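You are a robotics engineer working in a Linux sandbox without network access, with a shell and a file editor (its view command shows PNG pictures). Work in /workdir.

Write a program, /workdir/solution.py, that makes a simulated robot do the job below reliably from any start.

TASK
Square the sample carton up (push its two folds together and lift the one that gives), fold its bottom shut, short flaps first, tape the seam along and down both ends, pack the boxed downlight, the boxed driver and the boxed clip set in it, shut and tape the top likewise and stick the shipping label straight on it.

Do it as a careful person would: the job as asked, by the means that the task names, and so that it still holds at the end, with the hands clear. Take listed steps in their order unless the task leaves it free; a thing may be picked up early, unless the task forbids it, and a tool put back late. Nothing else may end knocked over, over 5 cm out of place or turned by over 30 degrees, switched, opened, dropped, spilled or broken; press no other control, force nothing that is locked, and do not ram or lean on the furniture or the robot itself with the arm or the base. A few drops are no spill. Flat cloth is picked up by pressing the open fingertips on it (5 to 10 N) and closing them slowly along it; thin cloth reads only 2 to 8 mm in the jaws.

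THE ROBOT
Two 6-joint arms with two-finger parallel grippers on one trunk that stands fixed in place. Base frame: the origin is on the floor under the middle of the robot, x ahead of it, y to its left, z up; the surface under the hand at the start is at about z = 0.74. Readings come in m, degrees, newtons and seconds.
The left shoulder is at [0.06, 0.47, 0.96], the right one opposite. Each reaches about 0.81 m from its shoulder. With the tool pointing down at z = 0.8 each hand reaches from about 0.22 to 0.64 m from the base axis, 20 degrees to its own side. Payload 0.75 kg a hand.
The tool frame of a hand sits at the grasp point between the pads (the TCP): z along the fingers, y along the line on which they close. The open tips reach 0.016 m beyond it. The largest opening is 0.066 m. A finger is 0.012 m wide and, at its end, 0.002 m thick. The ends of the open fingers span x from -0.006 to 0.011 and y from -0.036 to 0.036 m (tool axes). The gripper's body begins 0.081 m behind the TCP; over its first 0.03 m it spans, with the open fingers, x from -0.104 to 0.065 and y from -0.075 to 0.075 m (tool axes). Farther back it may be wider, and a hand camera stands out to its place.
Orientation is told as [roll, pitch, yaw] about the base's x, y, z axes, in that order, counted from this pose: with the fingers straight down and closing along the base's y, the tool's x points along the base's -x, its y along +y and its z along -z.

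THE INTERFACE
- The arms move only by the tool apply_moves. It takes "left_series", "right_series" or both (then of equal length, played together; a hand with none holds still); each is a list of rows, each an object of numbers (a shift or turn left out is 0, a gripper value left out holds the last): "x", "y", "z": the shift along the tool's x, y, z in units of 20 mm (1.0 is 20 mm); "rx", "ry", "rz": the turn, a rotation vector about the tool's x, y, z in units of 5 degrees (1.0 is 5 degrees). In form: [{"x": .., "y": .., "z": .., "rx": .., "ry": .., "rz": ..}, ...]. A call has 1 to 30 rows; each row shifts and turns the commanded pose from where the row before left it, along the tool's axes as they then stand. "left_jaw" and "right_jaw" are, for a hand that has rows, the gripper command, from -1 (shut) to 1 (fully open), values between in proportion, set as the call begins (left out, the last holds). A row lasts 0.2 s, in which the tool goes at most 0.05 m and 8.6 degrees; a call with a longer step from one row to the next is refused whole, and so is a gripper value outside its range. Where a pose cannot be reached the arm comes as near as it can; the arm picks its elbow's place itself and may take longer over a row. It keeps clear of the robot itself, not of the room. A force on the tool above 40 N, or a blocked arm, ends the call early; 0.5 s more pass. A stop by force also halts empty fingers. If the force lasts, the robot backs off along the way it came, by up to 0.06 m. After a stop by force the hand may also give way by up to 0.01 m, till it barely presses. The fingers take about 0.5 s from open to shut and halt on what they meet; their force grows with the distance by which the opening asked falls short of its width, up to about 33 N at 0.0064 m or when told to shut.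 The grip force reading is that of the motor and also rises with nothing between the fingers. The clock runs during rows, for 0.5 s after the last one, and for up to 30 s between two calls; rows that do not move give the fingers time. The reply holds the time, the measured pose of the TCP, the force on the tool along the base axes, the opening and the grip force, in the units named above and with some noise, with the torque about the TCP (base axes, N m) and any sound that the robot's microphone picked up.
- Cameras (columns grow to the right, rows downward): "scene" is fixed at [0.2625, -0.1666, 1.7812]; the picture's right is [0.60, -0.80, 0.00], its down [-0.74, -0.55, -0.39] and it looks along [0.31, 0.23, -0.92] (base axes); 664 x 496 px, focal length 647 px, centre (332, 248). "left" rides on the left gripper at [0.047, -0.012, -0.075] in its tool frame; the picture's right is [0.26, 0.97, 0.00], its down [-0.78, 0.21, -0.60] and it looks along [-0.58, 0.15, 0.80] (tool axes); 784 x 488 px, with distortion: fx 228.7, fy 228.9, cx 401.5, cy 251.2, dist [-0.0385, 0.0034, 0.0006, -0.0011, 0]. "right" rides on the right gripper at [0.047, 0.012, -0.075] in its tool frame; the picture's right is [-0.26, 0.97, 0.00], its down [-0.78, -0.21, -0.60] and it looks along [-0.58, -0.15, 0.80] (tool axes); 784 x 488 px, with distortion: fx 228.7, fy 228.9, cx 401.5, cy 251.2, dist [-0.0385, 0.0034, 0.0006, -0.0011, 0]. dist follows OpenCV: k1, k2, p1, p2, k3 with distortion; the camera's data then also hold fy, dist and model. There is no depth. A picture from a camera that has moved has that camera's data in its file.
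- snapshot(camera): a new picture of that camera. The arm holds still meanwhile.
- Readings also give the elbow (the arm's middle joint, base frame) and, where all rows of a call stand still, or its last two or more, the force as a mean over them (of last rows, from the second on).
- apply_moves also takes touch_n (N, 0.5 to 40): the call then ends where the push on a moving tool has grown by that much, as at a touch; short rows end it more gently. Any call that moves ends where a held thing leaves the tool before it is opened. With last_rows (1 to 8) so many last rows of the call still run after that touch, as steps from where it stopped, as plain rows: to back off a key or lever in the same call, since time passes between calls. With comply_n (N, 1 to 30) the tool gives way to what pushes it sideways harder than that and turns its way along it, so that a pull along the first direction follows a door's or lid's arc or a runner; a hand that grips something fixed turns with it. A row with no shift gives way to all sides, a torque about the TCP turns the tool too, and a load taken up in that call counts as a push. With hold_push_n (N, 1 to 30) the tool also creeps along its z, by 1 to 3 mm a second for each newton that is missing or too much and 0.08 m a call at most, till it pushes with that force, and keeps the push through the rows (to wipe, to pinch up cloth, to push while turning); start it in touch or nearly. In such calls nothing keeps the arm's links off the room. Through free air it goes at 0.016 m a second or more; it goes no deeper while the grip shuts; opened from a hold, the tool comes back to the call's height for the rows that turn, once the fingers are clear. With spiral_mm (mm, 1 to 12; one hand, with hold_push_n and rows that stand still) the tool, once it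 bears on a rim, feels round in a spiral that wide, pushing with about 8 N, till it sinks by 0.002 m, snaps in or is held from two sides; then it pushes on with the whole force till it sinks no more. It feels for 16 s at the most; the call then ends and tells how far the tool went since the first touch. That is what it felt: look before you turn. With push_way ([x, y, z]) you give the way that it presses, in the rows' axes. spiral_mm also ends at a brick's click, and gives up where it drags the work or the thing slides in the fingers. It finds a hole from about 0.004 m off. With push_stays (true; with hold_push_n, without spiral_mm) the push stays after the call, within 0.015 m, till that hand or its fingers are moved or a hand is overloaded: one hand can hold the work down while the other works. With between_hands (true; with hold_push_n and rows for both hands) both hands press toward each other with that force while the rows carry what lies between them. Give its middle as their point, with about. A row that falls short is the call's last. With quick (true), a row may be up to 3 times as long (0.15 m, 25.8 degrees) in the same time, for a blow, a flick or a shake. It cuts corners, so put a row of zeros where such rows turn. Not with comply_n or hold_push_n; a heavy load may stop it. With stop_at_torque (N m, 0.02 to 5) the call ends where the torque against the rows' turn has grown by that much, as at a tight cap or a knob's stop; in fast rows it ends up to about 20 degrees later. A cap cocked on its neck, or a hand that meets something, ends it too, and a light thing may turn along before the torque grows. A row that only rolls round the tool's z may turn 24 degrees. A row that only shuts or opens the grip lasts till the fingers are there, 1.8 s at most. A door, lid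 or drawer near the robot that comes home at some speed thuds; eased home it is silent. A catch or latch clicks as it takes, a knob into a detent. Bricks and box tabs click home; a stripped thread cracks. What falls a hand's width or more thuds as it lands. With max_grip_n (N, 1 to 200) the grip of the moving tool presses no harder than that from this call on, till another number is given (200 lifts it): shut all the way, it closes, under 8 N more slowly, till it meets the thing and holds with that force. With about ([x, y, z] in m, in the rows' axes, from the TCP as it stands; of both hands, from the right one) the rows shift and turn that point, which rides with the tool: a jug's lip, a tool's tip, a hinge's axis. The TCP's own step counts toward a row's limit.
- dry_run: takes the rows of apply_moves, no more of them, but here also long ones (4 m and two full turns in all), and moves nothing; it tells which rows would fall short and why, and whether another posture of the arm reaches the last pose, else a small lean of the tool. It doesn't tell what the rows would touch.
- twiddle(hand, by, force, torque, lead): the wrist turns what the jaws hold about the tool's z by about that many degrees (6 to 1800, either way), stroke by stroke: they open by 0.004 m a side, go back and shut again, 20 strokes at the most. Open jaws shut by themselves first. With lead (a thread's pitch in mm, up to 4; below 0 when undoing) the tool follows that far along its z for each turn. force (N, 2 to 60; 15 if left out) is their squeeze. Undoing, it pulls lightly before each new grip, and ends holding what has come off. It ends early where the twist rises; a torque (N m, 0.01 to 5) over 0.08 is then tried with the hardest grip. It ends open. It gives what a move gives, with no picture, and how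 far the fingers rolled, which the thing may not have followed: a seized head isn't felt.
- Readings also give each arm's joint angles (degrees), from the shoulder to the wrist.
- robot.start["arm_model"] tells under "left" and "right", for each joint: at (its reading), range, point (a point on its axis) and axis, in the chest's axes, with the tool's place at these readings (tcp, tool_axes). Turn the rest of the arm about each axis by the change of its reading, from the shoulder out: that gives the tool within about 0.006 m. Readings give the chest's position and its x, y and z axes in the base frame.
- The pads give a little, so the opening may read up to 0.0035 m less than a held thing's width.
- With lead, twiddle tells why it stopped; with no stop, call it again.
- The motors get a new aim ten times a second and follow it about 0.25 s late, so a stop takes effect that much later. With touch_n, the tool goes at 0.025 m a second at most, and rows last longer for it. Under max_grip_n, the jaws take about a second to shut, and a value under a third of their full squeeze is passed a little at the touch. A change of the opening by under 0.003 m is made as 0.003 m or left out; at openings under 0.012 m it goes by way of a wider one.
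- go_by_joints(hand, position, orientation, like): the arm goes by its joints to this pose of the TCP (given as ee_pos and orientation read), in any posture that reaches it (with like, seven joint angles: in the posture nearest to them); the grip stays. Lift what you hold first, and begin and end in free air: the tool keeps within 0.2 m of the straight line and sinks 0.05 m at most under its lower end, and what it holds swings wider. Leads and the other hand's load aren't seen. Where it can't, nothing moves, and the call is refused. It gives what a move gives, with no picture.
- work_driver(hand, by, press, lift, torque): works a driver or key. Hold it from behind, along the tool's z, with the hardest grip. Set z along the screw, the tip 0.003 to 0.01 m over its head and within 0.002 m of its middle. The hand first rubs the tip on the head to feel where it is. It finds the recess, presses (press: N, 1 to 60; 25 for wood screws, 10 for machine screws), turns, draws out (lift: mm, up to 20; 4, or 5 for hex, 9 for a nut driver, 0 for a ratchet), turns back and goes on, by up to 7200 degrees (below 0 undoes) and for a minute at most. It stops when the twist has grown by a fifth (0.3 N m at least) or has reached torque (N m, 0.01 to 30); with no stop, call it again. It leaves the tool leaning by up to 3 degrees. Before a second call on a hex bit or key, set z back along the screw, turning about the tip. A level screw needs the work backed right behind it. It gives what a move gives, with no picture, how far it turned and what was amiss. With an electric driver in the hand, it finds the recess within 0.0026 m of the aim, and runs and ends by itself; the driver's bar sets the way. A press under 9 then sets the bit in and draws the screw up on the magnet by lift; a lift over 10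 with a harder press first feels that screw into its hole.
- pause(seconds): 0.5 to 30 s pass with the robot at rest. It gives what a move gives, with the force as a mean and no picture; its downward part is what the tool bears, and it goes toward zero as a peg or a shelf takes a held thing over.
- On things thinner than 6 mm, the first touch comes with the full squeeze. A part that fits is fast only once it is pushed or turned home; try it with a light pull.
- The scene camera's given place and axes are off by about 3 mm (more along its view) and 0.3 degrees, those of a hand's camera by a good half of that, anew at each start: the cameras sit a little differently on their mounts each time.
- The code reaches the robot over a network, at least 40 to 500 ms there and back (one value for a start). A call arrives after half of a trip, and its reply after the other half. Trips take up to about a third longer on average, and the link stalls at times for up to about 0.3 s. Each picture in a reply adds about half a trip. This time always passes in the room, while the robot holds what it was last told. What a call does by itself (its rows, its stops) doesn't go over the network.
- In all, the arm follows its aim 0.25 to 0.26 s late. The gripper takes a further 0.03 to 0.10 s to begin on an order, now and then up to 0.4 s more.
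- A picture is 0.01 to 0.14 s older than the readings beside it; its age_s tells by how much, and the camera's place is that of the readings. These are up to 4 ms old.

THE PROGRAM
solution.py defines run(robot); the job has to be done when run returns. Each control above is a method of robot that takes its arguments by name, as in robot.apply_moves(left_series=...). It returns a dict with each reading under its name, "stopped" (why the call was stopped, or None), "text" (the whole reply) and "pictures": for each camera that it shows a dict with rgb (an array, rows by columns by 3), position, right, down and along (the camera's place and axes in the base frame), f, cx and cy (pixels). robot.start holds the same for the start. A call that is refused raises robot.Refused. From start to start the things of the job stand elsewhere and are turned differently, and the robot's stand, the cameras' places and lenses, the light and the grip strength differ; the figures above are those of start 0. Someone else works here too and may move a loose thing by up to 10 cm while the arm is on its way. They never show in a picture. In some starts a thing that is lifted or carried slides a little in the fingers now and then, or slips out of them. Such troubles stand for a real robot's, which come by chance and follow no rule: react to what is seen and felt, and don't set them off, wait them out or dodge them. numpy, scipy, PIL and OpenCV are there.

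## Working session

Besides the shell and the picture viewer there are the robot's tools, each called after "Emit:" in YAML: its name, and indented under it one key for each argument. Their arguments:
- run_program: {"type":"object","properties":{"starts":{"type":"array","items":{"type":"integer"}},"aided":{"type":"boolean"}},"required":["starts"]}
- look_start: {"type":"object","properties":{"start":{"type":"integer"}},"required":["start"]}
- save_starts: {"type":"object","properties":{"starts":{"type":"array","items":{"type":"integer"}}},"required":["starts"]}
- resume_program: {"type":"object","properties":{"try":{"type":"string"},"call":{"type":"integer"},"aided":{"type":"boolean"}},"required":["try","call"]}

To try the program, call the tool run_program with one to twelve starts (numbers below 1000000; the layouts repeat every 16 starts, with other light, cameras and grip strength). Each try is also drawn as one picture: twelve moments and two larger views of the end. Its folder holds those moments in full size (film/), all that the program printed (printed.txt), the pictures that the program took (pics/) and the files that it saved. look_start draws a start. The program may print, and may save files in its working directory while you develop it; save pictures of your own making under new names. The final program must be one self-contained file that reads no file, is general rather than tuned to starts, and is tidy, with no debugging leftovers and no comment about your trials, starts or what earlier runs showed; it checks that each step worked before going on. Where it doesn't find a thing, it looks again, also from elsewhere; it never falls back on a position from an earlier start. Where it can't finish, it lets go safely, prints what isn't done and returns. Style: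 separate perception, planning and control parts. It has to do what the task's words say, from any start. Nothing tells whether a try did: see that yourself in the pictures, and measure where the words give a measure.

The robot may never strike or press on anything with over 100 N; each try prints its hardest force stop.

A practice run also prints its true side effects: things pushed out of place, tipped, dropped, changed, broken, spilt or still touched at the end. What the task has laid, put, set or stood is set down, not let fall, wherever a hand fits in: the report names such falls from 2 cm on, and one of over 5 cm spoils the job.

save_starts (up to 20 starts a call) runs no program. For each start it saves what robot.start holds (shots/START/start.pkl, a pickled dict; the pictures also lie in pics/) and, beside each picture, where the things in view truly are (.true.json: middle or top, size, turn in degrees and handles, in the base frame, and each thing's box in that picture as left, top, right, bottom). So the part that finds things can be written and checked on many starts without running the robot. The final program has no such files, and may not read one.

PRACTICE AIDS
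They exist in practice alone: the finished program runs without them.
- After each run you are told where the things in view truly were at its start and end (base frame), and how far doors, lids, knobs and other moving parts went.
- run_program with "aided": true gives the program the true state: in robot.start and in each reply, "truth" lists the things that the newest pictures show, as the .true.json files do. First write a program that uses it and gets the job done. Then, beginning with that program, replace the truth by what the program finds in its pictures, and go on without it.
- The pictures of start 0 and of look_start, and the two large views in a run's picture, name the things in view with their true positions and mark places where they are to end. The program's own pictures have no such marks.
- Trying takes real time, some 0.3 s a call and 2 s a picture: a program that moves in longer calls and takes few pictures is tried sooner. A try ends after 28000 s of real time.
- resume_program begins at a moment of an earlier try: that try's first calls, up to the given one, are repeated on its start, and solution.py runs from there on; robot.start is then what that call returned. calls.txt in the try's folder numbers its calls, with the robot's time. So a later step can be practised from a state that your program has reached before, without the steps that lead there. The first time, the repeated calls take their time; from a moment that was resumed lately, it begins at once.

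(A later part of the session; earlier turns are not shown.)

```bash
cd /workdir && cat dev/src/40_planning.py dev/src/42_plan_room.py dev/src/44_plan_carton.py
```

```text
# ======================================================================================
# Planning: paths and postures
# ======================================================================================

PARKED = np.array([-7.0, -21.0, 100.0, 0.0, 101.0, -7.0])
CAMERA_PLACE = np.array([0.047, 0.0, -0.075])


def densify(paths, step, swing=6.0):
    """Paths of equally many frames, cut alike into short steps. Their first frames are left out."""
    dense = [[] for _ in paths]
    for legs in zip(*(zip(path, path[1:]) for path in paths)):
        count = 1
        for a, b in legs:
            offset = a.offset_to(b)
            count = max(count, math.ceil(max(norm(offset[:3]) / step, norm(offset[3:]) / swing,
                                             norm(b.push - a.push) / 3, norm(b.twist - a.twist) / 0.2) - 1e-6))
        for frames, (a, b) in zip(dense, legs):
            frames += [a.blend(b, k / count) for k in range(1, count + 1)]
    return dense


def trace(hand, joints, tcps, margin=1.0):
    """The joint angles with which an arm follows closely spaced poses without a leap."""
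    course = []
    for tcp in tcps:
        steps = [wrap(solution - joints) for solution in joint_solutions(hand, tcp)]
        if not steps:
            raise OutOfReach(f"the {hand} arm is too short to reach {np.round(tcp.origin, 2)}")
        step = min(steps, key=norm)
        joints = joints + step
        if joint_margin(joints) < margin or np.abs(step).max() > 60:
            raise OutOfReach(f"the {hand} arm's joints cannot follow at {np.round(tcp.origin, 2)}: {joints.round()}")
        course.append(joints)
    return course


def peering(eye, target, side):
    """The fingertip's frame with which the hand's camera, standing out to one side, sees the target."""
    axes = axes_along(np.asarray(target) - eye, level(side)) @ turn(Y, 12)
    return Frame(eye - axes @ CAMERA_PLACE, axes) @ FINGERTIP


def calibration_tour(hand, target):
    """Poses that look at the target from many sides and with many turns of the wrist."""
    s = SIDE[hand]
    y = max(s * target[1], -0.06)
    stops = [(0.30, 0.42, 1.08, 30), (0.44, 0.34, 1.05, 75), (0.44, 0.12, 1.10, 110), (0.28, 0.10, 1.09, 60),
             (0.22, 0.26, 1.06, 0), (0.34, 0.13, 1.08, -30), (0.48, 0.30, 1.09, -75), (0.30, 0.18, 1.12, -130),
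             (0.40, 0.44, 1.08, -110)]
    return [peering(np.array([x, s * (y + aside), z]), target, 180 + s * roll) for x, aside, z, roll in stops]


# ======================================================================================
# Planning: room on the table, and grips on the boxes
# ======================================================================================

OPEN_HAND = hand_solids(WIDEST).skin(0.015)
SLAB = Solids([block([-0.2, -0.7, 0.0], [0.17, 0.7, 0.835])])


@dataclass
class Scene:
    """What is known of the table and of the things beside the carton."""
    front: float
    left: float
    leaflet: Frame
    label: Frame
    gun: Frame
    boxes: dict

    def fixtures(self):
        return SLAB + LEAFLET.placed(self.leaflet) + (FEEDER + LABEL).placed(self.label)

    def obstacles(self, but=None):
        solids = self.fixtures() if but == "gun" else self.fixtures() + GUN_BULK.placed(self.gun)
        for name, box in self.boxes.items():
            if name != but:
                solids = solids + box.solids()
        return solids


def choose_work_place(scene):
    """Where both arms can work on the upright carton, clear of the table's edge and of the feeder."""
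    x = max(0.385, scene.front + 0.13)
    feeder = (FEEDER + LABEL).placed(scene.label)
    for y in np.arange(-0.04, 0.021, 0.01):
        if feeder.distance(np.array([[x, y, TABLE + 0.07]]) - 0.15 * level(SEAM))[0] > 0.04:
            break
    return np.array([x, y])


def choose_flat_place(scene, work):
    """Where the flat carton is to lie, with room for a hand between its right fold and the tape gun."""
    gun = GUN_BULK.placed(scene.gun)
    for y in np.arange(-0.09, 0.1, 0.01):
        place = np.array([work[0], y, 90.0])
        skin = flat_carton(*place).solids().skin(0.04)
        fold = np.array([[work[0], y - (LENGTH + WIDTH) / 2, TABLE + 0.03]])
        if gun.distance(fold)[0] > 0.065 and (gun + scene.fixtures()).distance(skin).min() > 0.015:
            break
    return place


def plan_slide(scene, start, goal):
    """Places (x, y, yaw) by way of which the flat carton slides to its goal and touches the least."""
    obstacles, body = scene.obstacles(), flat_carton(0, 0, 0).solids().skin(0.04)

    def course(aside, turned):
        via = np.r_[(start[:2] + goal[:2]) / 2 + aside, start[2] + turned * (goal[2] - start[2])]
        return [a + (b - a) * share for a, b in ((start, via), (via, goal)) for share in np.linspace(0.2, 1, 5)]

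    def merit(choice):
        room = [obstacles.distance(standing(*p[:2], 0, p[2]).at(body)).min() for p in course(*choice)]
        return np.minimum(room, 0.015).sum() - 0.02 * norm(choice[0]) - 0.001 * abs(choice[1] - 0.5)

    asides = [np.array(aside) for aside in itertools.product((0, -0.03), (0, 0.03, 0.06))]
    return course(*max(itertools.product(asides, (0.5, 0.0, 1.0)), key=merit))


def choose_packing_place(scene):
    """Where the left hand reaches all of the open carton's floor."""
    return np.array([max(0.36, scene.front + 0.09), 0.03])


def work_zone(scene, flat_places):
    """The space low over the table that the carton and the left hand need."""
    work, packing = choose_work_place(scene), choose_packing_place(scene)
    blocks = disc(*work, 0.19, TABLE, TABLE + 0.1)
    blocks += [(np.r_[place[:2], TABLE], turn(Z, place[2]), [0.215, 0.145, 0.1]) for place in flat_places]
    for (x, y), wide, far in ((packing, 0.15, 0.13), (packing, 0.04, 0.26), (flat_places[-1][:2], 0.05, 0.35)):
        blocks.append(block([x - wide, y, TABLE], [x + wide, y + far, TABLE + 0.1]))
    return Solids(blocks)


def box_grip(size, back, pitch=0.0, roll=0.0, skew=0.0, along=0.0):
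    """A frame for the fingertips in a box's own frame. The hand leans toward +x by the pitch."""
    axes = turn(Z, skew) @ turn(X, roll) @ turn(Y, pitch) @ turn(Z, 180 * back) @ DOWN
    height = max(size[2] - 0.024, 0.005 + WIDEST / 2 * abs(sin(roll)) + 0.007 * abs(sin(pitch)))
    centred = -math.tan(math.radians(roll)) * (height - size[2] * 0.65)
    return Frame([along * size[0] - 0.008 * sin(pitch), centred, height - size[2] / 2], axes)


def grip_choices(size):
    """Grips on a box that leave the open fingers some room, the plainest first."""
    choices = itertools.product((False, True), (0, 15, -15, 30, -30, 42, -42), (0, 10, -10, 20, -20),
                                (0, 12, -12, 24, -24), (0, 0.15, -0.15, 0.3, -0.3))
    for back, pitch, roll, skew, along in sorted(choices, key=lambda c: np.abs(c[1:]) @ [1, 3, 2, 150]):
        span = (size[1] * cos(roll) + 0.014 * abs(sin(skew))) / cos(skew) + (size[2] - 0.01) * abs(sin(roll))
        if span < WIDEST - 0.004:
            yield box_grip(size, back, pitch, roll, skew, along)


def hover_over(tips):
    return tips.shifted(0.035 * Z - 0.05 * tips.axes[:, 2])


def within_reach(hand, tips, margin=3.0):
    """Whether the hand can put its fingertips there with its wrist bent the usual way."""
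    solutions = joint_solutions(hand, tips @ FINGERTIP.inverse())
    return bool(solutions) and joint_margin(solutions[0]) > margin and solutions[0][4] > 10


def can_work_at(hand, tips, obstacles):
    """Whether the open hand can come down to these fingertips without touching anything else."""
    if not (within_reach(hand, tips) and within_reach(hand, hover_over(tips))):
        return False
    skin = (tips @ FINGERTIP.inverse()).at(OPEN_HAND)
    return skin[:, 2].min() > TABLE + 0.001 and obstacles.distance(skin).min() > 0.005


def is_handy(box, obstacles):
    """Whether the left hand can take the box from straight above."""
    return any(can_work_at("left", box.frame @ box_grip(box.size, back), obstacles) for back in (False, True))


def storage_places(scene, name, zone):
    """Handy places for a box outside the work zone with room for fingers beside it, the nearest first."""
    box, obstacles = scene.boxes[name], scene.obstacles(but=name)
    spots = itertools.product(np.arange(0.24, 0.62, 0.02), np.arange(0.22, 0.47, 0.02), (0, 150, 120, 90, 30))
    for x, y, yaw in sorted(spots, key=lambda s: norm(box.frame.origin[:2] - s[:2]) + 0.0005 * abs(wrap(s[2], 180))):
        spot = lying_box(box.size, x, y, box.frame.yaw + wrap(yaw - box.frame.yaw, 180))
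        skin = spot.solids().skin(0.03)
        if (skin[:, 0].min() > scene.front + 0.015 and skin[:, 1].max() < scene.left - 0.012
                and zone.distance(skin).min() > 0.008 and obstacles.distance(skin).min() > 0.03
                and is_handy(spot, obstacles)):
            yield spot


def plan_transfer(hand, box, spots, obstacles):
    """A grip with which the hand can take the box, and the first of the spots where it can then set it."""
    grips = (grip for grip in grip_choices(box.size) if can_work_at(hand, box.frame @ grip, obstacles))
    grips = list(itertools.islice(grips, 6))
    for spot in itertools.islice(spots, 40) if grips else ():
        for grip in grips:
            end = spot.frame @ aligned(grip)
            if can_work_at(hand, end, obstacles) and can_carry(hand, box.frame @ grip, end):
                return grip, spot
    return None


def aligned(grip):
    """A grip as it is once the jaws have closed and have turned the box square to themselves."""
    across = grip.axes[:, 1] * math.copysign(1, grip.axes[1, 1])
    return Frame(grip.origin * [1, 0, 1], spin(np.degrees(cross(across, Y))) @ grip.axes)


def plan_drawing_in(box, obstacles):
    """For a box too far off to grip: one finger of the open left hand on its top, and where to draw it."""
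    toward = unit((shoulder("left") - box.frame.origin) * [1, 1, 0])
    for lean, back in itertools.product((10, 15, 20, 25), (0, 180)):
        axes = turn(Z, bearing(toward) - 90) @ turn(X, -lean) @ turn(Z, back) @ DOWN
        finger = box.frame.at(Z * box.size[2] / 2)
        tips = Frame(finger + WIDEST / 2 * (toward * cos(lean) - Z * sin(lean)), axes, -7 * Z)
        if can_work_at("left", tips, obstacles):
            return tips, 0.07 * toward
    return None


def can_carry(hand, start, end):
    """Whether the hand can go from above one place to above another without running into a joint's stop."""
    path = [hover_over(tips) @ FINGERTIP.inverse() for tips in (start, end)]
    try:
        trace(hand, joint_solutions(hand, path[0])[0], densify([path], 0.05, 12)[0], 2.5)
    except OutOfReach:
        return False
    return True


# ======================================================================================
# Planning: squaring the carton up and turning it over
# ======================================================================================

SEAM = 152.0
OVERBENT = 135.0


def at_fold(y, z, lean, push=(0, 0)):
    """Fingertips in a lying carton's ground frame, leaning to the right, pushing along y and z."""
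    return Frame([0, y, z], turn(X, lean) @ DOWN, [0, *push])


def upper_fold(corner):
    """The y and z of the fold that rises as the carton opens."""
    return (-LENGTH / 2 - WIDTH * cos(corner) - BOARD * sin(corner), 2 * BOARD + WIDTH * sin(corner))


def under_fold(corner, depth, lean, force):
    """The right fingertips beside the rising fold, which bears on the finger's flank this far above them."""
    y, z = upper_fold(corner)
    return at_fold(y - 0.002 - depth * math.tan(math.radians(20 - lean)), z - depth, lean, (force, 0))


def over_fold(corner, lean, push):
    """The right fingertips with the finger's flank bearing down on the raised fold."""
    y, z = upper_fold(corner)
    return at_fold(y, z - 0.0015, lean, push) @ Frame([0, -0.0064, 0.012])


def plan_opening():
    """Both hands' paths, in the ground frame, that push the folds together and lift the one that gives."""
    left, right = LENGTH / 2 + 0.003, -LENGTH / 2 - WIDTH - 0.003
    near = [(at_fold(left + 0.012, z, -29), at_fold(right - 0.012, z, 8)) for z in (0.16, 0.02)]
    squeeze = [(at_fold(left + 0.008, 0.005, -29), at_fold(right - 0.008, 0.006, 8)),
               (at_fold(left, 0.003, -29, (-1, 0)), at_fold(right, 0.005, 8, (1, 0))),
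               (at_fold(left, 0.001, -29, (-3, -4)), at_fold(right, 0.005, 8, (3, 0))),
               (at_fold(left, 0.001, -29, (-8, -4)), at_fold(right, 0.005, 8, (8, 0))),
               (at_fold(left, 0.001, -29, (-11, -4)), at_fold(right + 0.002, 0.04, 8, (11, 1))),
               (at_fold(left, 0.001, -29, (-23, -5)), at_fold(right + 0.002, 0.04, 8, (23, 2)))]
    arc = [(at_fold(left + 0.001, 0.001, lean_left, (-force, -4)), under_fold(corner, depth, lean, force))
           for corner, depth, lean, lean_left, force in (
               (20, 0.002, 8, -29, 18), (30, 0.003, 6, -29, 12), (40, 0.006, 4, -34, 9), (50, 0.009, 2, -38, 8),
               (60, 0.011, 0, -41, 7), (70, 0.013, 0, -43, 6), (80, 0.014, 0, -43, 5))]
    return near, squeeze, arc


def plan_overbend():
    """The right hand's path that bends the carton past square, and the one that lets it come back."""
    there = [over_fold(corner, lean, push) for corner, lean, push in (
        (98, -25, (2, -11)), (105, -25, (1.5, -10)), (112, -25, (1, -9)), (120, -25, (1, -8)), (128, -22, (1, -7)),
        (OVERBENT, -20, (2, -9)))]
    back = [over_fold(corner, -20, (0, -2)) for corner in (128, 120, 112, 105, 98, 91)]
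    return there, back + [over_fold(85, -10, (0, 0)).shifted(0.01 * Z), over_fold(60, 0, (0, 0)).shifted(0.11 * Z)]


@dataclass
class Tumble:
    """Turning the carton over between two hands that press on opposite walls.

    The grips are given in a level frame whose y runs along the axis, toward the left hand. The left
    hand's open fingers turn the carton; the right hand's shut ones are a pivot.
    """
    start: Frame
    end: Frame
    span: float
    angle: float
    rolls: tuple
    lift: float
    force: float

    def pose(self, hand, where, share, lean, gap=0.0, force=0.0):
        s = SIDE[hand]
        roll = self.rolls[0] + share * self.angle if hand == "left" else self.rolls[1]
        axes = turn(X, s * lean) @ turn(Y, roll) @ axes_along(-s * Y, -Z)
        return where @ Frame(s * (self.span / 2 + gap) * Y, axes, -s * force * Y)

    def paths(self, hand):
        """The way in, the squeeze, the turn in the air, and the way out."""
        high = [frame.shifted(Z * (self.lift - frame.origin[2])) for frame in (self.start, self.end)]
        way_in = [self.pose(hand, self.start.shifted(Z * (1.06 - self.start.origin[2])), 0, 7, 0.07),
                  self.pose(hand, self.start, 0, 7, 0.04), self.pose(hand, self.start, 0, 7, 0.012)]
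        squeeze = [self.pose(hand, self.start, 0, 7, 0, force) for force in (0.0, self.force)]
        turning = [self.pose(hand, high[0].blend(high[1], share), share, 0, 0, self.force)
                   for share in np.linspace(0, 1, 13)]
        turning += [self.pose(hand, self.end.shifted(Z * up), 1, 7, 0, self.force) for up in (0.012, 0.0)]
        way_out = [self.pose(hand, self.end, 1, 7, gap) for gap in (0.0, 0.04)]
        way_out.append(self.pose(hand, self.end.shifted(Z * (1.06 - self.end.origin[2])), 1, 7, 0.09))
        return way_in, squeeze, turning, way_out


def plan_standing_up(carton, work):
    """The lying carton's near end goes up. The hands press on its end walls, a little above their middle."""
    above = 0.04
    start = standing(*carton.frame.at(above * Y), carton.frame.yaw - 90)
    end = standing(work[0] + above, work[1], TABLE + LONG_HINGE + FLAP, 0)
    return Tumble(start, end, LENGTH + 2 * BOARD, 90, (-90, 15), TABLE + 0.2, 13.0)


def plan_flip(carton, goal):
    """The carton is turned upside down about its width. The hands press near its centre of gravity."""
    start = standing(*carton.frame.at(-0.015 * Z), carton.frame.yaw - 180)
    end = standing(*goal.frame.at(0.015 * Z), goal.frame.yaw - 180)
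    return Tumble(start, end, WIDTH + 2 * BOARD, 180, (-180, 0), TABLE + 0.215, 9.0)
```

```bash
cd /workdir && cat dev/src/50_control.py dev/src/60_job.py
```

```text
# ======================================================================================
# Control
# ======================================================================================

class Arm:
    """One arm: where it truly is, where it is meant to be, and the command that gets it there.

    The joints are springs with friction. A command therefore lies beyond the aim by what they give
    under the arm's weight, the load and the force to exert, plus a trim learnt in free air.
    """
    STIFFNESS = np.array([88.0, 250.0, 245.0, 58.0, 100.0, 35.0])
    STICTION = np.array([0.23, 0.49, 0.43, 0.11, 0.09, 0.22])
    SAG_AT_WRIST = np.array([0.0, 1.45, 1.25, 0.0, 0.0, 0.0])
    SAG_AT_TCP = np.array([0.0, 0.65, 0.8, 2.4, 1.6, 0.0])

    def __init__(self, hand, calibration, reply):
        self.hand, self.calibration = hand, calibration
        self.tool, self.weight, self.weight_centre = FINGERTIP, 0.0, ZERO
        self.trim, self.heading = np.zeros(6), np.zeros(6)
        self.note(reply)
        self.give_up_aim()

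    def note(self, reply):
        """Takes in the readings. The pose is read more finely than the joints, and so refines them."""
        axes = Rotation.from_euler("xyz", reply[self.hand + "_orientation"], degrees=True).as_matrix() @ DOWN
        self.reading = Frame(reply[self.hand + "_ee_pos"], axes)
        joints = np.delete(reply[self.hand + "_joint angles"], 2)
        posture = Posture(self.hand, joints)
        miss = posture.tcp.offset_to(self.reading)
        scale = np.array([1e4] * 3 + [math.degrees(20)] * 3)
        slope = posture.jacobian(posture.tcp.origin) * scale[:, None] * math.radians(1)
        miss = np.r_[miss[:3], np.radians(miss[3:])] * scale
        self.joints = joints + np.linalg.solve(slope.T @ slope + np.eye(6) / 0.05 ** 2, slope.T @ miss)
        self.opening = reply[self.hand + "_opening"]
        self.force = np.array(reply[self.hand + "_wrist_force"])
        self.torque = np.array(reply[self.hand + "_ft_torque"])

    def give_up_aim(self):
        self.command, self.planned, self.push, self.twist = self.reading, self.joints, ZERO, ZERO

    @property
    def tcp(self):
        return self.calibration.true_tcp(self.hand, self.joints)

    @property
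    def pose(self):
        return self.tcp @ self.tool

    @property
    def aim(self):
        return (self.calibration.true_tcp(self.hand, self.planned) @ self.tool).pushing(self.push, self.twist)

    def course(self, frames, start=None, margin=1.0):
        """The joint readings at which the tool stands in each of some closely spaced frames."""
        offsets, foot, _ = self.calibration.of_arm(self.hand)
        tcps = [(frame @ self.tool.inverse()).shifted(-foot) for frame in frames]
        start = self.planned if start is None else start
        return [joints - offsets for joints in trace(self.hand, start + offsets, tcps, margin)]

    def can_follow(self, frames, margin=4.0):
        try:
            self.course(densify([[self.aim] + list(frames)], 0.03)[0], margin=margin)
        except OutOfReach:
            return False
        return True

    def posture_for(self, frames):
        """The joint readings at the first frame from which the arm follows the rest with most to spare."""
        offsets, foot, _ = self.calibration.of_arm(self.hand)
        dense, options = densify([list(frames)], 0.03)[0], []
        for joints in joint_solutions(self.hand, (frames[0] @ self.tool.inverse()).shifted(-foot)):
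            try:
                course = self.course(frames[:1] + dense, joints - offsets)
            except OutOfReach as trouble:
                DEV.log("   posture", joints.round(), trouble)  #dev
                continue
            options.append((min(map(joint_margin, course)), course[0]))
        if not options:
            raise OutOfReach(f"no posture of the {self.hand} arm suits the path from {np.round(frames[0].origin, 2)}")
        return max(options, key=lambda option: option[0])[1]

    def springs(self, joints, push, twist):
        """By how much the joints give under the load and while the tool exerts a force and a torque."""
        posture = Posture(self.hand, joints + self.calibration.of_arm(self.hand)[0])
        torque = posture.jacobian((posture.tcp @ self.tool).origin).T @ np.r_[push, twist]
        torque += self.weight * posture.jacobian(posture.tcp.at(self.weight_centre))[2]
        return (np.degrees(torque / self.STIFFNESS) + self.SAG_AT_WRIST * posture.jacobian(posture.wrist)[2]
                + self.SAG_AT_TCP * posture.jacobian(posture.tcp.origin)[2])

    def lead(self, joints, push=ZERO, twist=ZERO):
        """Makes these joints the aim, and gives the joints to command for it."""
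        step = joints - self.planned
        self.heading = np.where(np.abs(step) > 0.02, np.sign(step), self.heading)
        self.planned, self.push, self.twist = joints, push, twist
        led = joints + self.springs(joints, push, twist) + self.STICTION * self.heading + self.trim
        self.led = np.clip(led, *JOINT_RANGES.T)  #dev
        return np.clip(led, *JOINT_RANGES.T)

    def correct(self):
        """Trims away what the arm now misses its aim by. For free air only."""
        miss = self.planned - self.joints
        self.trim = np.clip(self.trim + 0.9 * miss, -2.0, 2.0)
        self.heading = np.where(np.abs(miss) > 0.03, np.sign(miss), self.heading)

    def row(self, command):
        change = Frame().offset_to(self.command.inverse() @ command)
        self.command = command
        return dict(zip(("x", "y", "z", "rx", "ry", "rz"), map(float, change / ([0.02] * 3 + [5.0] * 3))))


class Rig:
    """Both arms and the cameras. All moves are given as true frames of the hands' tools."""
    ROW_TIME, MOST_ROWS = 0.2, 30

    def __init__(self, robot):
        self.robot, self.calibration = robot, Calibration()
        self.arms = {hand: Arm(hand, self.calibration, robot.start) for hand in HANDS}
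        self.left, self.right = self.arms.values()
        self.heard, self.at_rest = [], True

    def call(self, name, **arguments):
        try:
            reply = getattr(self.robot, name)(**arguments)
        except self.robot.Refused as refusal:
            raise OutOfReach(str(refusal)) from refusal
        for arm in self.arms.values():
            arm.note(reply)
        self.at_rest = name == "pause"
        if reply.get("heard"):
            self.heard.append(str(reply["heard"]))
        return reply

    def look(self, camera):
        if not self.at_rest:
            self.wait(0.9)
        picture = self.robot.snapshot(camera=camera)["pictures"][camera]
        view = View(camera, picture, {hand: (arm.joints, arm.opening) for hand, arm in self.arms.items()})
        DEV.saw(self, view)  #dev
        return self.calibration.correct(view)

    def wait(self, seconds):
        while seconds > 0:
            self.call("pause", seconds=min(seconds, 30))
            seconds -= 30

    def move(self, speed=0.15, settle=False, jaws=None, **paths):
        """Takes each named hand's tool through its frames, the hands in step. Jaws are given as openings."""
        arms = [self.arms[hand] for hand in paths]
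        dense = densify([[arm.aim] + list(paths[arm.hand]) for arm in arms], speed * self.ROW_TIME)
        courses = [arm.course(frames) for arm, frames in zip(arms, dense)]
        commands = [[arm.command] + [Posture(arm.hand, arm.lead(joints, frame.push, frame.twist)).tcp
                                     for joints, frame in zip(course, frames)]
                    for arm, course, frames in zip(arms, courses, dense)]
        commands = [rest + rest[-1:] * (3 if settle else 1) for rest in densify(commands, 0.048, 8.2)]
        for first in range(0, len(commands[0]), self.MOST_ROWS):
            series = {arm.hand + "_series": [arm.row(command) for command in rest[first:first + self.MOST_ROWS]]
                      for arm, rest in zip(arms, commands)}
            series.update({hand + "_jaw": 2 * opening / WIDEST - 1 for hand, opening in (jaws or {}).items()})
            self.check(self.call("apply_moves", **series), arms)
        DEV.moved(self, arms, settle)  #dev
        if settle:
            self.settle(*paths)

    def check(self, reply, arms):
        if reply["stopped"]:
            for arm in arms:
                arm.give_up_aim()
            raise Trouble(f"a move was stopped: {reply['stopped']}")

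    def settle(self, *hands):
        """Brings hands that stand in free air onto their aims."""
        for _ in range(3):
            misses = {hand: self.arms[hand].pose.offset_to(self.arms[hand].aim) for hand in hands}
            off = [self.arms[hand] for hand, miss in misses.items() if norm(miss[:3]) > 0.001 or norm(miss[3:]) > 1]
            if not off:
                break
            for arm in off:
                arm.correct()
            self.move(**{arm.hand: [arm.aim] * 3 for arm in off})

    def press(self, **aims):
        """Brings tools up against surfaces with their aims' forces; gives how much farther off each one lay."""
        farther = dict.fromkeys(aims, 0.0)
        for _ in range(2):
            self.move(**{hand: [aim.shifted(farther[hand] * unit(aim.push))] * 2 for hand, aim in aims.items()},
                      speed=0.02)
            farther = {hand: (self.arms[hand].pose.origin - aim.origin) @ unit(aim.push) for hand, aim in aims.items()}
        return farther

    def swing(self, hand, joints):
        """Takes an arm to these joint readings by its joints, which may bend the wrist the other way."""
        arm = self.arms[hand]
        arm.trim = np.zeros(6)
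        led = arm.lead(np.array(joints, float))
        command = Posture(hand, led).tcp
        orientation = Rotation.from_matrix(command.axes @ DOWN).as_euler("xyz", degrees=True)
        try:
            reply = self.call("go_by_joints", hand=hand, position=command.origin.tolist(),
                              orientation=orientation.tolist(), like=np.insert(led, 2, 0.0).tolist())
        except OutOfReach:
            arm.planned = arm.joints
            raise
        arm.command = command
        self.check(reply, [arm])

    def grip(self, hand, opening, most=None):
        """Sets the jaws and waits for them; gives the opening that they come to."""
        arguments = {hand + "_series": [{}] * (4 if most is None else 7), hand + "_jaw": 2 * opening / WIDEST - 1}
        if most is not None:
            arguments["max_grip_n"] = most
        self.call("apply_moves", **arguments)
        return self.arms[hand].opening


# ======================================================================================
# The job
# ======================================================================================

def columns(pairs):
    """Pairs of frames as the paths of the two hands."""
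    return dict(zip(HANDS, map(list, zip(*pairs))))


def placed(frame, pairs):
    return columns([(frame @ left, frame @ right) for left, right in pairs])


class Job:
    """The steps of the job, and what is known of the things."""

    def __init__(self, robot):
        self.rig = Rig(robot)
        self.left, self.right = self.rig.left, self.rig.right
        self.carton = self.scene = self.work = None

    def steps(self):
        return [self.learn_arms, self.make_room, self.square_up, self.stand_up]

    # ---- getting about

    def park(self, *hands):
        """Takes the hands up and out to their own sides."""
        for hand in hands:
            arm = self.rig.arms[hand]
            home = self.rig.calibration.true_tcp(hand, PARKED) @ arm.tool
            raised = arm.aim.pushing().shifted(Z * max(0.0, 1.06 - arm.aim.origin[2]))
            aside = raised.shifted((home.origin - raised.origin) * [0.5, 0.7, 0])
            paths = ([raised, home], [home]) if arm.planned[4] > 0 else ([raised, aside], [aside], [raised])
            for path in paths:
                if arm.can_follow(path):
                    self.rig.move(**{hand: path}, speed=0.24)
                    break
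            self.rig.swing(hand, PARKED)

    def approach(self, hand, path, opening=None):
        """Takes a hand to the first frame of a path, high in free air, in a posture that suits all of it."""
        arm, jaws = self.rig.arms[hand], None if opening is None else {hand: opening}
        top = max(arm.aim.origin[2], path[0].origin[2])
        way = [frame.pushing().shifted(Z * (top - frame.origin[2])) for frame in (arm.aim, path[0])]
        if not arm.can_follow(way + path):
            self.park(hand)
            way = [path[0]]
            if not arm.can_follow(path):
                self.rig.swing(hand, arm.posture_for(path))
        self.rig.move(**{hand: way + path[:1]}, speed=0.24, jaws=jaws)

    # ---- looking

    def see_flat_carton(self):
        place = find_flat_carton([self.rig.look("scene")], np.r_[self.carton.frame.origin[:2], self.carton.frame.yaw])
        if place is None:
            raise Trouble("the flat carton is not to be seen")
        self.carton = flat_carton(*place)
        DEV.carton(self, "flat")  #dev
        return place

    def see_carton(self, make, numbers, spread, cameras=("scene",)):
        """Looks for the carton near where it should be, and takes what is seen as its state."""
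        views = [self.rig.look(camera) for camera in cameras]
        fit = fit_carton(views, make, numbers, spread, make(*numbers).frame.origin[2], self.scene.obstacles())
        self.carton = make(*fit.numbers)
        DEV.carton(self, "seen %d/%d doubt %s" % (fit.matched, fit.expected, fit.doubt[:4] * [1000, 1000, 1, 1]))  #dev

    def see_lying_carton(self, corner):
        ground = self.carton.ground
        self.see_carton(lying_carton, [*ground.origin[:2], ground.yaw + 90, corner], [12])

    def see_upright_carton(self, expected, cameras=("scene",), flaps=8.0):
        def make(x, y, yaw, corner, *upper):
            return upright_carton(x, y, yaw, corner, upper, expected.lower[0] > 45)

        numbers = [*expected.frame.origin[:2], expected.frame.yaw % 360, expected.corner, *expected.upper]
        self.see_carton(make, numbers, [3] + [flaps] * 4, cameras)

    def see_box(self, name, cameras=("scene", "left")):
        known = self.scene.boxes[name]
        box = find_box([self.rig.look(camera) for camera in cameras], name,
                       np.r_[known.frame.origin[:2], known.frame.yaw], known.floor)
        if box is None:
            raise Trouble(f"the {name} is not to be seen")
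        box.frame = box.frame.turned(turn(Z, 180 * (box.frame.axes[:, 0] @ known.frame.axes[:, 0] < 0)))
        self.scene.boxes[name] = box
        DEV.things("est %s %.0f" % ((box.frame.origin * 1000).round(), box.frame.yaw), name)  #dev
        return box

    # ---- the steps

    def learn_arms(self):
        """Finds out where the hands truly are from many views of the flat carton, and finds the things."""
        rig = self.rig
        for hand in HANDS:
            rig.swing(hand, PARKED)
        views = [rig.look("scene")]
        place = find_flat_carton(views)
        for hand in HANDS:
            for pose in calibration_tour(hand, np.r_[place[:2], TABLE]):
                if rig.arms[hand].can_follow([pose]):
                    rig.move(**{hand: [pose]}, speed=0.24, jaws={hand: WIDEST})
                    views.append(rig.look(hand))
            self.park(hand)
        place, shares = calibrate(rig.calibration, views, place)
        DEV.log("cal", place * [1000, 1000, 1], "%.2f" % min(shares), *[rig.calibration.of_arm(h)[0] for h in HANDS])  #dev
        self.carton = flat_carton(*place)
        DEV.carton(self, "flat")  #dev
        self.scene = Scene(*find_table(views), find_label(views), find_gun(views),
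                           {name: find_box(views, name) for name in BOX_SIZES})
        DEV.log("table", self.scene.front, self.scene.left, self.scene.leaflet.origin * 1000)  #dev

    def make_room(self):
        """Sets the boxes aside and slides the flat carton to where both arms can open it."""
        self.work = choose_work_place(self.scene)
        start, goal = np.r_[self.carton.frame.origin[:2], self.carton.frame.yaw], choose_flat_place(self.scene, self.work)
        zone = work_zone(self.scene, [start, (start + goal) / 2, goal])
        astray = [name for name, box in self.scene.boxes.items()
                  if zone.distance(box.solids().skin()).min() < 0 or not is_handy(box, self.scene.obstacles(but=name))]
        while astray:
            moved = next((name for name in astray if self.set_aside(name, zone)), None)
            if moved:
                astray.remove(moved)
            elif not any(self.hand_over(name) or self.draw_in(name) for name in astray):
                raise Trouble(f"the {astray[0]} cannot be set aside")
        self.park("left")
        start = self.see_flat_carton()
        if norm((start - goal) / [0.012, 0.015, 5]) > 1:
            self.slide_flat_carton(start, goal)

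    def set_aside(self, name, zone):
        """Sets a box outside the zone with the left hand, if that can be done."""
        obstacles = self.scene.obstacles(but=name)
        plan = plan_transfer("left", self.scene.boxes[name], storage_places(self.scene, name, zone), obstacles)
        if plan:
            self.transfer("left", name, *plan)
        return plan is not None

    def hand_over(self, name):
        """Has the right hand lay a box on the flat carton for the left one, if that can be done."""
        box, (x, y, _) = self.scene.boxes[name], self.carton.ground.at([-0.02, 0.0, 0.0])
        spots = [lying_box(box.size, x, y, box.frame.yaw + turned, TABLE + 0.011) for turned in (0, 30, -30, 60, -60)]
        plan = plan_transfer("right", box, spots, self.scene.obstacles(but=name)) if box.floor < TABLE + 0.005 else None
        if plan:
            self.park("left")
            self.transfer("right", name, *plan)
            self.park("right")
        return plan is not None

    def draw_in(self, name):
        """Draws a far box nearer with a fingertip on its top, if that can be done."""
        box = self.scene.boxes[name]
        plan = plan_drawing_in(box, self.scene.obstacles(but=name))
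        if plan:
            tips, pull = plan
            self.approach("left", [hover_over(tips).pushing(), tips], WIDEST)
            self.rig.move(left=[tips.shifted(0.008 * Z).pushing()], settle=True)
            tips = tips.shifted(-Z * self.rig.press(left=tips)["left"])
            DEV.hands(self, "on " + name)  #dev
            self.rig.move(left=[tips.shifted(pull)], speed=0.03)
            DEV.hands(self, "drawn")  #dev
            self.rig.move(left=[hover_over(tips.shifted(pull)).pushing()])
            self.scene.boxes[name] = Box(box.frame.shifted(pull), box.size)
            if norm(self.see_box(name).frame.origin - box.frame.origin) < 0.01:
                raise Trouble(f"the {name} does not come nearer")
        return plan is not None

    def transfer(self, hand, name, grip, spot):
        """Carries a box to a spot and sets it down."""
        self.pick_box(hand, name, grip)
        tips = spot.frame @ aligned(grip)
        self.rig.move(**{hand: [hover_over(tips), tips.shifted(0.012 * Z)]}, settle=True)
        self.rig.move(**{hand: [tips.shifted(0.001 * Z)]}, speed=0.04)
        self.rig.grip(hand, WIDEST)
        self.scene.boxes[name] = spot
        self.rig.move(**{hand: [hover_over(tips)]})
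        self.see_box(name, ("scene", hand))

    def pick_box(self, hand, name, grip):
        rig = self.rig
        tips = self.scene.boxes[name].frame @ grip
        self.approach(hand, [hover_over(tips), tips], WIDEST)
        box = self.see_box(name, ("scene", hand))
        tips = box.frame @ grip
        rig.move(**{hand: [hover_over(tips), tips.shifted(-0.035 * tips.axes[:, 2])]}, settle=True)
        rig.move(**{hand: [tips]}, speed=0.06, settle=True)
        DEV.hands(self, "at " + name)  #dev
        rig.grip(hand, 0.0)
        rig.move(**{hand: [hover_over(tips)]})
        DEV.hands(self, "has " + name)  #dev
        if abs(rig.arms[hand].opening - box.size[1]) > 0.006:
            raise Trouble(f"the {name} is not in the hand")

    def slide_flat_carton(self, start, goal):
        """Presses on the flat carton near its folds and slides it."""
        def pressing(place, up, force):
            frame = standing(*place[:2], TABLE + 0.012 + up, place[2] - 90)
            return [frame @ Frame(spot, turn(X, lean) @ DOWN, -force * Z)
                    for spot, lean in (([-0.045, 0.175, 0], -6), ([0.0, -0.11, 0], 0))]

        course = [pressing(place, 0, 8) for place in [start] + plan_slide(self.scene, start, goal)]
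        above = [pressing(start, 0.08, 0), pressing(start, 0.01, 0)]
        for hand, path in columns(above + course).items():
            self.approach(hand, path, 0.0)
        self.rig.move(**columns(above[1:]), settle=True)
        lower = self.rig.press(**dict(zip(HANDS, course[0])))
        DEV.hands(self, "press %s" % lower)  #dev
        self.rig.move(**{hand: [tips.shifted(-lower[hand] * Z) for tips in path]
                         for hand, path in columns(course[1:]).items()}, speed=0.04)
        DEV.hands(self, "slid")  #dev
        self.rig.move(**columns([pressing(goal, 0.005, 0), pressing(goal, 0.08, 0)]), speed=0.06)
        self.park(*HANDS)
        self.carton = flat_carton(*goal)
        self.see_flat_carton()

    def square_up(self):
        """Opens the flat carton, and bends it past square for a while so that it springs back to square."""
        rig, ground = self.rig, self.carton.ground
        near, squeeze, arc = plan_opening()
        for hand, path in placed(ground, near + squeeze + arc).items():
            self.approach(hand, path, 0.0)
        rig.move(**placed(ground, near[1:]), settle=True)
        rig.move(**placed(ground, squeeze[:1]), speed=0.04, settle=True)
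        rig.move(**placed(ground, squeeze[1:4]), speed=0.02)
        DEV.peek(self, "squeezed")  #dev
        rig.move(**placed(ground, squeeze[4:]), speed=0.02)
        DEV.peek(self, "popped")  #dev
        rig.move(**placed(ground, arc), speed=0.03)
        DEV.peek(self, "arc")  #dev
        ground = ground.shifted(ground.axes[:, 1] * (ground.local(self.left.pose.origin)[1] - arc[-1][0].origin[1]))
        goal = standing(self.work[0], -0.07, TABLE, 0)
        square = [(at_fold(LENGTH / 2 + 0.005, 0.008, -43, (-3, 0)), over_fold(90, 0, (3, 0)))]
        rig.move(**placed(ground, square), speed=0.03)
        rig.move(**placed(goal, square), speed=0.04)
        DEV.peek(self, "shifted")  #dev
        goal = goal.shifted(goal.axes[:, 1] * (goal.local(self.left.pose.origin)[1] - square[0][0].origin[1]))
        rig.move(right=[goal @ over_fold(92, -25, (2.5, -3)), goal @ over_fold(92, -25, (2.5, -11))], speed=0.02)
        rig.move(left=[goal @ at_fold(0.2, 0.03, -43), goal @ at_fold(0.3, 0.28, -30)])
        DEV.peek(self, "free")  #dev
        there, back = plan_overbend()
        rig.move(right=[goal @ frame for frame in there], speed=0.03)
        DEV.peek(self, "over")  #dev
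        rig.wait(45)
        rig.move(right=[goal @ frame for frame in back], speed=0.04)
        self.park(*HANDS)
        self.carton = lying_carton(*goal.origin[:2], goal.yaw + 90, 90)
        self.see_lying_carton(90)

    def tumble(self, plan):
        rig, paths = self.rig, {hand: plan.paths(hand) for hand in HANDS}
        for hand, opening in zip(HANDS, (WIDEST, 0.0)):
            self.approach(hand, sum(paths[hand], []), opening)
        for stage, speed in enumerate((0.15, 0.02, 0.06, 0.06)):
            rig.move(**{hand: paths[hand][stage] for hand in HANDS}, speed=speed, settle=stage == 0)
            DEV.peek(self, "tumble %d" % stage)  #dev
        self.park(*HANDS)

    def stand_up(self):
        """Stands the carton on its top flaps."""
        self.tumble(plan_standing_up(self.carton, self.work))
        self.see_upright_carton(upright_carton(*self.work, 90))


def run(robot):
    job = Job(robot)
    for step in job.steps():
        step()
```

```bash
cd /workdir && cat dev/harness.py dev/logs.sh dev/dry.py dev/dry_more.py dev/off.py dev/build.py; cat solution.py
```

```text
"""Development harness: logs, truth, and job state at step boundaries (for resume_program)."""
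import sys,os,pickle,glob,time,traceback,builtins
sys.path.insert(0,'/workdir/dev')
import numpy as np, prog, cmodel
from prog import *
np.set_printoptions(suppress=True,linewidth=220,precision=1)
class Robot:
    def __init__(s,robot,dev): s._r,s._d=robot,dev; s.start=robot.start; s.Refused=robot.Refused
    def __getattr__(s,n):
        f=getattr(s._r,n); d=s._d
        def call(**k):
            d.calls+=1
            try: r=f(**k)
            except s.Refused as e: d.log('REFUSED',n,str(e)[:300]); raise
            d.last=r
            if 'time_s' in r: d.time=r['time_s']
            if r.get('truth') and r.get('pictures'): d.merge(r['truth'])
            if r.get('heard'): d.log('HEARD',r['heard'])
            if r.get('stopped'): d.log('STOPPED',r['stopped'][:300])
            odd=[l for l in r['text'].split('\n') if not any(w in l.split(':')[0] for w in ('time_s','ee_pos','orientation','force','torque','opening','joint','elbow','chest','heard','stopped'))]
            if odd and n!='snapshot': d.log('TEXT',n,' | '.join(odd)[:400])
            return r
        return call
class Dev:
    def __init__(s): s.calls=0; s.time=0; s.ang={}; s.known={}; s.cp=None; s.views=[]; s.moves=[]; s.gauge=np.zeros(3)
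    def log(s,*a):
        with open('log.txt','a') as f: builtins.print('%d/%.0f'%(s.calls,s.time),*a,file=f)
    def merge(s,truth):
        old=s.known.get('sample carton'); s.known.update({t['name']:t for t in truth}); cp=cmodel.cpose(truth,s.ang); new=s.known.get('sample carton')
        if cp is None and s.cp and old and new is not old: cp=(np.array(new['centre']),turn(Z,new.get('yaw',0)-old.get('yaw',0))@s.cp[1],-1)
        s.cp=cp or s.cp
    def saw(s,rig,view):
        s.views.append(dict(call=s.calls,camera=view.camera,truth=s.last.get('truth'),ang=dict(s.ang),cp=s.cp,arms={h:(a.joints,a.opening) for h,a in rig.arms.items()}))
        view.call=s.calls
        if view.camera in HANDS: a=rig.arms[view.camera]; s.moves.append((a.hand,a.led,a.joints,a.heading,a.planned,norm(a.push)+norm(a.twist)+a.weight,-s.calls,np.r_[a.force,a.torque]))
    def moved(s,rig,arms,settle):
        for a in arms: s.moves.append((a.hand,a.led,a.joints,a.heading,a.planned,norm(a.push)+norm(a.twist)+a.weight,s.calls,np.r_[a.force,a.torque]))
    def true_carton(s):
        """middle, axes (length, width, toward top)"""
        o,R,_=s.cp; th=s.ang.get('th',2); return o+R@np.array([0,-0.085*cos(th),0.00175+0.085*sin(th)]),np.column_stack([R[:,1],R[:,2],R[:,0]])
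    def carton(s,job,tag):
        c=getattr(job,'carton',None); t=''
        if c is not None: t='est %s yaw %.1f th %.0f up %s'%((c.frame.origin*1000).round().astype(int),c.frame.yaw%180,c.corner,c.upper.round().astype(int))
        if s.cp:
            m,A=s.true_carton(); t+=' | true %s yaw %.1f top %s %s'%((m*1000).round().astype(int),bearing(A[:,0])%180,(A[:,2]*100).round().astype(int),' '.join('%s=%.0f'%kv for kv in sorted(s.ang.items()) if abs(kv[1])>1.5))
        s.log('C',tag,t)
    def peek(s,job,tag,*keys,cam='scene',hands=True):
        """an extra picture, only to log the truth"""
        job.rig.look(cam); s.carton(job,tag) if not keys else s.things(tag,*keys)
        if hands: s.hands(job)
    def hands(s,job,tag=''):
        s.log('   ',tag,*['%s %s miss %s F %s op %.0f q %s |'%(h[0],(a.pose.origin*1000).round().astype(int),(a.aim.offset_to(a.pose)*[1e3,1e3,1e3,1,1,1]).round().astype(int),a.force.round().astype(int),a.opening*1000,a.joints.round().astype(int)) for h,a in job.rig.arms.items() if norm(a.planned-PARKED)>5])
    def springs(s,a):
        P=Posture(a.hand,a.joints); t=-P.jacobian(P.tcp.origin).T@np.r_[a.force,a.torque]; d=a.led-a.joints-a.springs(a.joints,ZERO,ZERO)
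        s.log('   K',a.hand[0],'F',a.force,'tau',t,'dq',d,'K',(t/np.radians(d)).round())
    def things(s,tag,*keys):
        s.log('T',tag,*['%s %s yaw %s tilt %s'%(n,(np.array(t.get('centre',t.get('top')))*1000).round().astype(int),t.get('yaw'),t.get('tilt')) for n,t in s.known.items() if any(k in n for k in keys)])
    def key(s,r): return np.r_[r['time_s'],r['left_ee_pos'],r['right_ee_pos']]
    def mark(s,job,index,name):
        job.rig.call('pause',seconds=0.5); robot=job.rig.robot; job.rig.robot=None
        pickle.dump((job,index,{k:v for k,v in s.__dict__.items() if k not in('last','views','moves')}),open('/workdir/dev/state/%s.pkl'%'_'.join('%.4f'%v for v in s.key(s.last)),'wb'))
        job.rig.robot=robot; s.log('=== MARK before',name)
    def resume(s,start):
        best=None
        for f in sorted(glob.glob('/workdir/dev/state/*.pkl'),key=os.path.getmtime):
            d=np.abs(np.array([float(v) for v in os.path.basename(f)[:-4].split('_')])-s.key(start)); e=d[0]/1.0+d[1:].max()/0.002
            if d[0]<5 and (best is None or e<=best[0]+0.02): best=(e,f)
        job,index,d=pickle.load(open(best[1],'rb')); s.__dict__.update(d); s.log('RESUMED %.2f'%best[0]); return job,index
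def run(robot,until=None,extra=None,skip=False):
    dev=prog.DEV=Dev(); t0=time.time(); wrapped=Robot(robot,dev)
    if robot.start.get('truth'): dev.merge(robot.start['truth'])
    if robot.start['time_s']>0: job,index=dev.resume(robot.start); job.rig.robot=wrapped
    else: job,index=Job(wrapped),0
    first=index
    try:
        while not skip and index<len(job.steps()):
            step=job.steps()[index]
            if step.__name__==until: break
            step(); index+=1
            dev.mark(job,index,job.steps()[index].__name__ if index<len(job.steps()) else 'end')
        if extra: extra(job,dev,lambda name:dev.mark(job,index,name))
    except Exception: dev.log('EXC',''.join(traceback.format_exc().splitlines(True)[-9:]))
    job.rig.robot=None
    pickle.dump(dict(job=job,views=dev.views,moves=dev.moves),open('dev.pkl','wb'))
    dev.log('END real %.0f s'%(time.time()-t0))
#!/bin/bash
# logs.sh RUN [grep-pattern] [width]
for d in $(ls -d /workdir/runs/${1}*); do echo "## $(basename $d)"; grep -E "${2:-.}" $d/log.txt | sed -E 's/np.float64//g; s/ +/ /g; s/\[ /[/g; s/ \]/]/g; s#/workdir/dev/##g' | cut -c1-${3:-230}; done
"""Runs the job with a perfect robot and expected states: checks reach, joint limits and clearance on the 16 layouts."""
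import sys; sys.path.insert(0,'/workdir/dev')
from prog import *
import prog,json,glob,pickle,cmodel,traceback,time
np.set_printoptions(suppress=True,linewidth=220,precision=2)
class Quiet:
    def __getattr__(s,n): return lambda *a,**k:None
    def log(s,*a): s.__dict__.setdefault('lines',[]).append(' '.join(map(str,a)))
def layout(k):
    T=json.load(open('/workdir/dev/layouts.json'))[str(k)]; c=T['sample carton']; yaw=c['yaw']+180
    flat=np.r_[np.array(c['centre'][:2])-level(yaw)[:2]*0.085,yaw]
    g=T['red tape gun']; l=T['shipping label']; f=T['leaflet']; front={0:.28,12:.28,6:.23,15:.23}.get(k,.18)+0.008
    return flat,Scene(front,{7:.4,6:.45}.get(k,.5),standing(*f['centre'][:2],TABLE,f['yaw']+90)@Frame([-0.092,0,0]),standing(*l['centre'],l['yaw']+90),lying_gun(*g['centre'][:2],g['yaw']),{n:lying_box(BOX_SIZES[n],*T['boxed '+n]['centre'][:2],T['boxed '+n]['yaw']) for n in BOX_SIZES})
SHUT=hand_solids(0.0).skin(0.015)
class DryRig(Rig):
    def __init__(s):
        s.calibration=Calibration(); s.heard=[]; s.at_rest=True; s.time=0; r={}
        for h in HANDS:
            t=Posture(h,PARKED).tcp; r.update({h+'_ee_pos':t.origin,h+'_orientation':Rotation.from_matrix(t.axes@DOWN).as_euler('xyz',degrees=True),h+'_joint angles':np.insert(PARKED,2,0),h+'_opening':WIDEST,h+'_wrist_force':ZERO,h+'_ft_torque':ZERO})
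        s.arms={h:Arm(h,s.calibration,r) for h in HANDS}; s.left,s.right=s.arms.values(); s.worst={}; s.holding={}
    def call(s,name,**k):
        for a in s.arms.values():
            a.joints=a.planned
            if a.hand+'_jaw' in k: a.opening=(k[a.hand+'_jaw']+1)/2*WIDEST
        s.time+=k.get('seconds',0.5)+0.2*len(k.get('left_series',k.get('right_series',[])))
        return {'stopped':None}
    def grip(s,hand,opening,most=None):
        a=s.arms[hand]; a.opening=opening; s.holding.pop(hand,None)
        if opening<0.01:
            tip=(a.tcp@FINGERTIP).origin[None]; sc=s.job.scene
            for n,b in sc.boxes.items():
                if b.solids().distance(tip)[0]<0.003: a.opening=b.size[1]; s.holding[hand]=n
            if GUN_HANDLE.placed(sc.gun).distance(tip)[0]<0.012: a.opening=0.019; s.holding[hand]='gun'
            if hand not in s.holding and a.opening==0: a.opening=0.002
        return a.opening
    def look(s,c): return None
    def note(s,key,value,limit):
        if value<limit and value<s.worst.get(key,(9,))[0]: s.worst[key]=(value,[f.name+':%d'%f.lineno for f in traceback.extract_stack() if f.filename.endswith('prog.py') and f.name not in('move','settle')][-1])
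    def move(s,speed=0.15,settle=False,jaws=None,**paths):
        arms=[s.arms[h] for h in paths]; dense=densify([[a.aim]+list(paths[a.hand]) for a in arms],0.02); sc=s.job.scene
        C={a.hand:a.course(f) for a,f in zip(arms,dense)}
        for i in range(len(dense[0])):
            q={h:C[h][i] if h in C else s.arms[h].planned for h in HANDS}; op={h:(jaws or {}).get(h,s.arms[h].opening) for h in HANDS}
            sk={h:Posture(h,q[h]).tcp.at(OPEN_HAND if op[h]>0.03 else SHUT) for h in HANDS}
            for h in C:
                s.note(h[0]+' joint',joint_margin(q[h])/1000,0.004); s.note(h[0]+' sing',abs(q[h][4])/1000,0.006)
                body=sk[h][(OPEN_HAND if op[h]>0.03 else SHUT)[:,2]<-0.025]; s.note(h[0]+' table',body[:,2].min()-TABLE,0.008)
                s.note(h[0]+' fixt',sc.fixtures().distance(body).min(),0.012)
                tip=(Posture(h,q[h]).tcp@FINGERTIP).origin[None]
                for n,S in [('gun',GUN_BULK.placed(sc.gun))]+[(n,b.solids()) for n,b in sc.boxes.items()]:
                    if s.holding.get(h)!=n and n not in s.holding.values() and not (op[h]>0.03 and S.distance(tip)[0]<0.05): s.note(h[0]+' '+n,S.distance(sk[h]).min(),0.006)
                if s.watch_carton: s.note(h[0]+' carton',s.job.carton.solids().distance(body).min(),0.004)
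            if norm(sk['left'][0]-sk['right'][0])<0.45: s.note('hands',arm_solids('left',q['left'],op['left']).distance(sk['right']).min(),0.015)
        Rig.move(s,speed,False,jaws,**paths)
class DryJob(Job):
    def __init__(s,k):
        s.rig=DryRig(); s.rig.job=s; s.rig.watch_carton=False; s.left,s.right=s.rig.left,s.rig.right; s.flat,s.scene=layout(k); s.carton=flat_carton(*s.flat); s.extra_init()
    def extra_init(s): pass
    def learn_arms(s): pass
    def see_flat_carton(s): return np.r_[s.carton.frame.origin[:2],s.carton.frame.yaw]
    def see_carton(s,make,numbers,*a,**k): s.carton=make(*numbers)
    def see_box(s,name,*a,**k): return s.scene.boxes[name]
    def transfer(s,hand,name,grip,spot): s.notes.append('%s:%s'%(hand[0],name[:3])); Job.transfer(s,hand,name,grip,spot)
    def approach(s,*a,**k):
        s.rig.watch_carton=True; Job.approach(s,*a,**k); s.rig.watch_carton=False
exec(open('/workdir/dev/dry_more.py').read())
if __name__=='__main__':
    only=sys.argv[2].split(',') if len(sys.argv)>2 else None
    for k in (range(16) if len(sys.argv)<2 or sys.argv[1]=='all' else map(int,sys.argv[1].split(','))):
        prog.DEV=Quiet(); job=DryJob(k); job.notes=[]; out=''; t0=time.time()
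        for step in job.steps():
            job.rig.worst={}; prog.DEV.lines=[]
            try: step()
            except Trouble as e: out+='\n    FAIL %s: %s %s %s'%(step.__name__,e,[f.name+':%d'%f.lineno for f in traceback.extract_tb(e.__traceback__)][1:4],prog.DEV.lines[-2:]); break
            finally:
                if job.rig.worst and (only is None or step.__name__ in only): out+='\n    '+step.__name__+': '+', '.join('%s %.0f (%s)'%(n,v*1000,w) for n,(v,w) in job.rig.worst.items())
        print(k,'work',job.work*1000,' '.join(job.notes),'%.0fs/%.0fs'%(job.rig.time,time.time()-t0),out)
"""offline helpers: load the views of a run"""
import sys; sys.path.insert(0,'/workdir/dev')
from prog import *
import prog,pickle,glob,json,time,cmodel,os
from PIL import Image
np.set_printoptions(suppress=True,linewidth=220,precision=1)
def rundir(r): return sorted(glob.glob('/workdir/runs/%s*'%r))[-1] if not r.startswith('/') else r
class Run:
    def __init__(s,r):
        s.dir=rundir(r); d=pickle.load(open(s.dir+'/dev.pkl','rb')); s.job,s.meta,s.moves=d['job'],d['views'],d['moves']; s.cal=s.job.rig.calibration
        s.files=[f for f in sorted(glob.glob(s.dir+'/pics/*.png')) if not os.path.basename(f).startswith('000')][-len(s.meta):]
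    def view(s,i,correct=True):
        m=s.meta[i]; f=s.files[i]; pic=json.load(open(f[:-4]+'.json')); pic['rgb']=np.array(Image.open(f)); assert m['camera'] in f
        v=View(m['camera'],pic,m['arms']); v.meta=m; v.call=m['call']; v.age=pic.get('age_s')
        s.cal.correct(v)
        return v
    def at(s,call): return s.view([m['call'] for m in s.meta].index(call))
    def truth(s,upto=None):
        out={}
        for m in s.meta[:upto]: out.update({t['name']:t for t in m['truth'] or []})
        return out
def draw(view,*solids,scale=1,im=None):
    im=cv2.resize(view.rgb.astype('u1'),None,fx=scale,fy=scale,interpolation=cv2.INTER_CUBIC) if im is None else im
    for S,c in zip(solids,[(0,0,255),(0,255,0),(255,0,255),(0,255,255),(255,255,0),(255,0,0)]*3):
        which,local,_=S.outline(view.frame.origin,3/view.focal[0],1.5/view.focal[0]); P=S.points(which,local)
        if len(P):
            for u in view.project(P[view.sees(P)]): cv2.circle(im,(int((u[0]+.5)*scale),int((u[1]+.5)*scale)),1 if scale>1 else 0,c,-1)
    return im
def crop(view,im,point,w,h,scale=1):
    u=(view.project(point)[0]*scale).astype(int); im=np.pad(im,((h,h),(w,w),(0,0))); u=np.clip(u,0,np.array(im.shape[1::-1])-2*np.array([w,h]))+[w,h]
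    return im[u[1]-h//2:u[1]+h//2,u[0]-w//2:u[0]+w//2]
def sheet(ims,cols,name='m'):
    h=max(i.shape[0] for i in ims); w=max(i.shape[1] for i in ims); ims=[np.pad(i,((0,h-i.shape[0]),(0,w-i.shape[1]),(0,0))) for i in ims]
    ims+=[ims[0]*0]*(-len(ims)%cols)
    Image.fromarray(np.vstack([np.hstack(ims[i:i+cols]) for i in range(0,len(ims),cols)])).save('/workdir/pics/%s.png'%name)
"""src/*.py -> dev/prog.py (with #dev lines) and dev/final.py (without)"""
import glob,re
src=''.join(open(f).read() for f in sorted(glob.glob('/workdir/dev/src/*.py')))
open('/workdir/dev/prog.py','w').write(src)
open('/workdir/dev/final.py','w').write(''.join(l for l in src.splitlines(True) if '#dev' not in l))
import sys; sys.path.insert(0,'/workdir/dev')
import harness
def run(robot): harness.run(robot)
```

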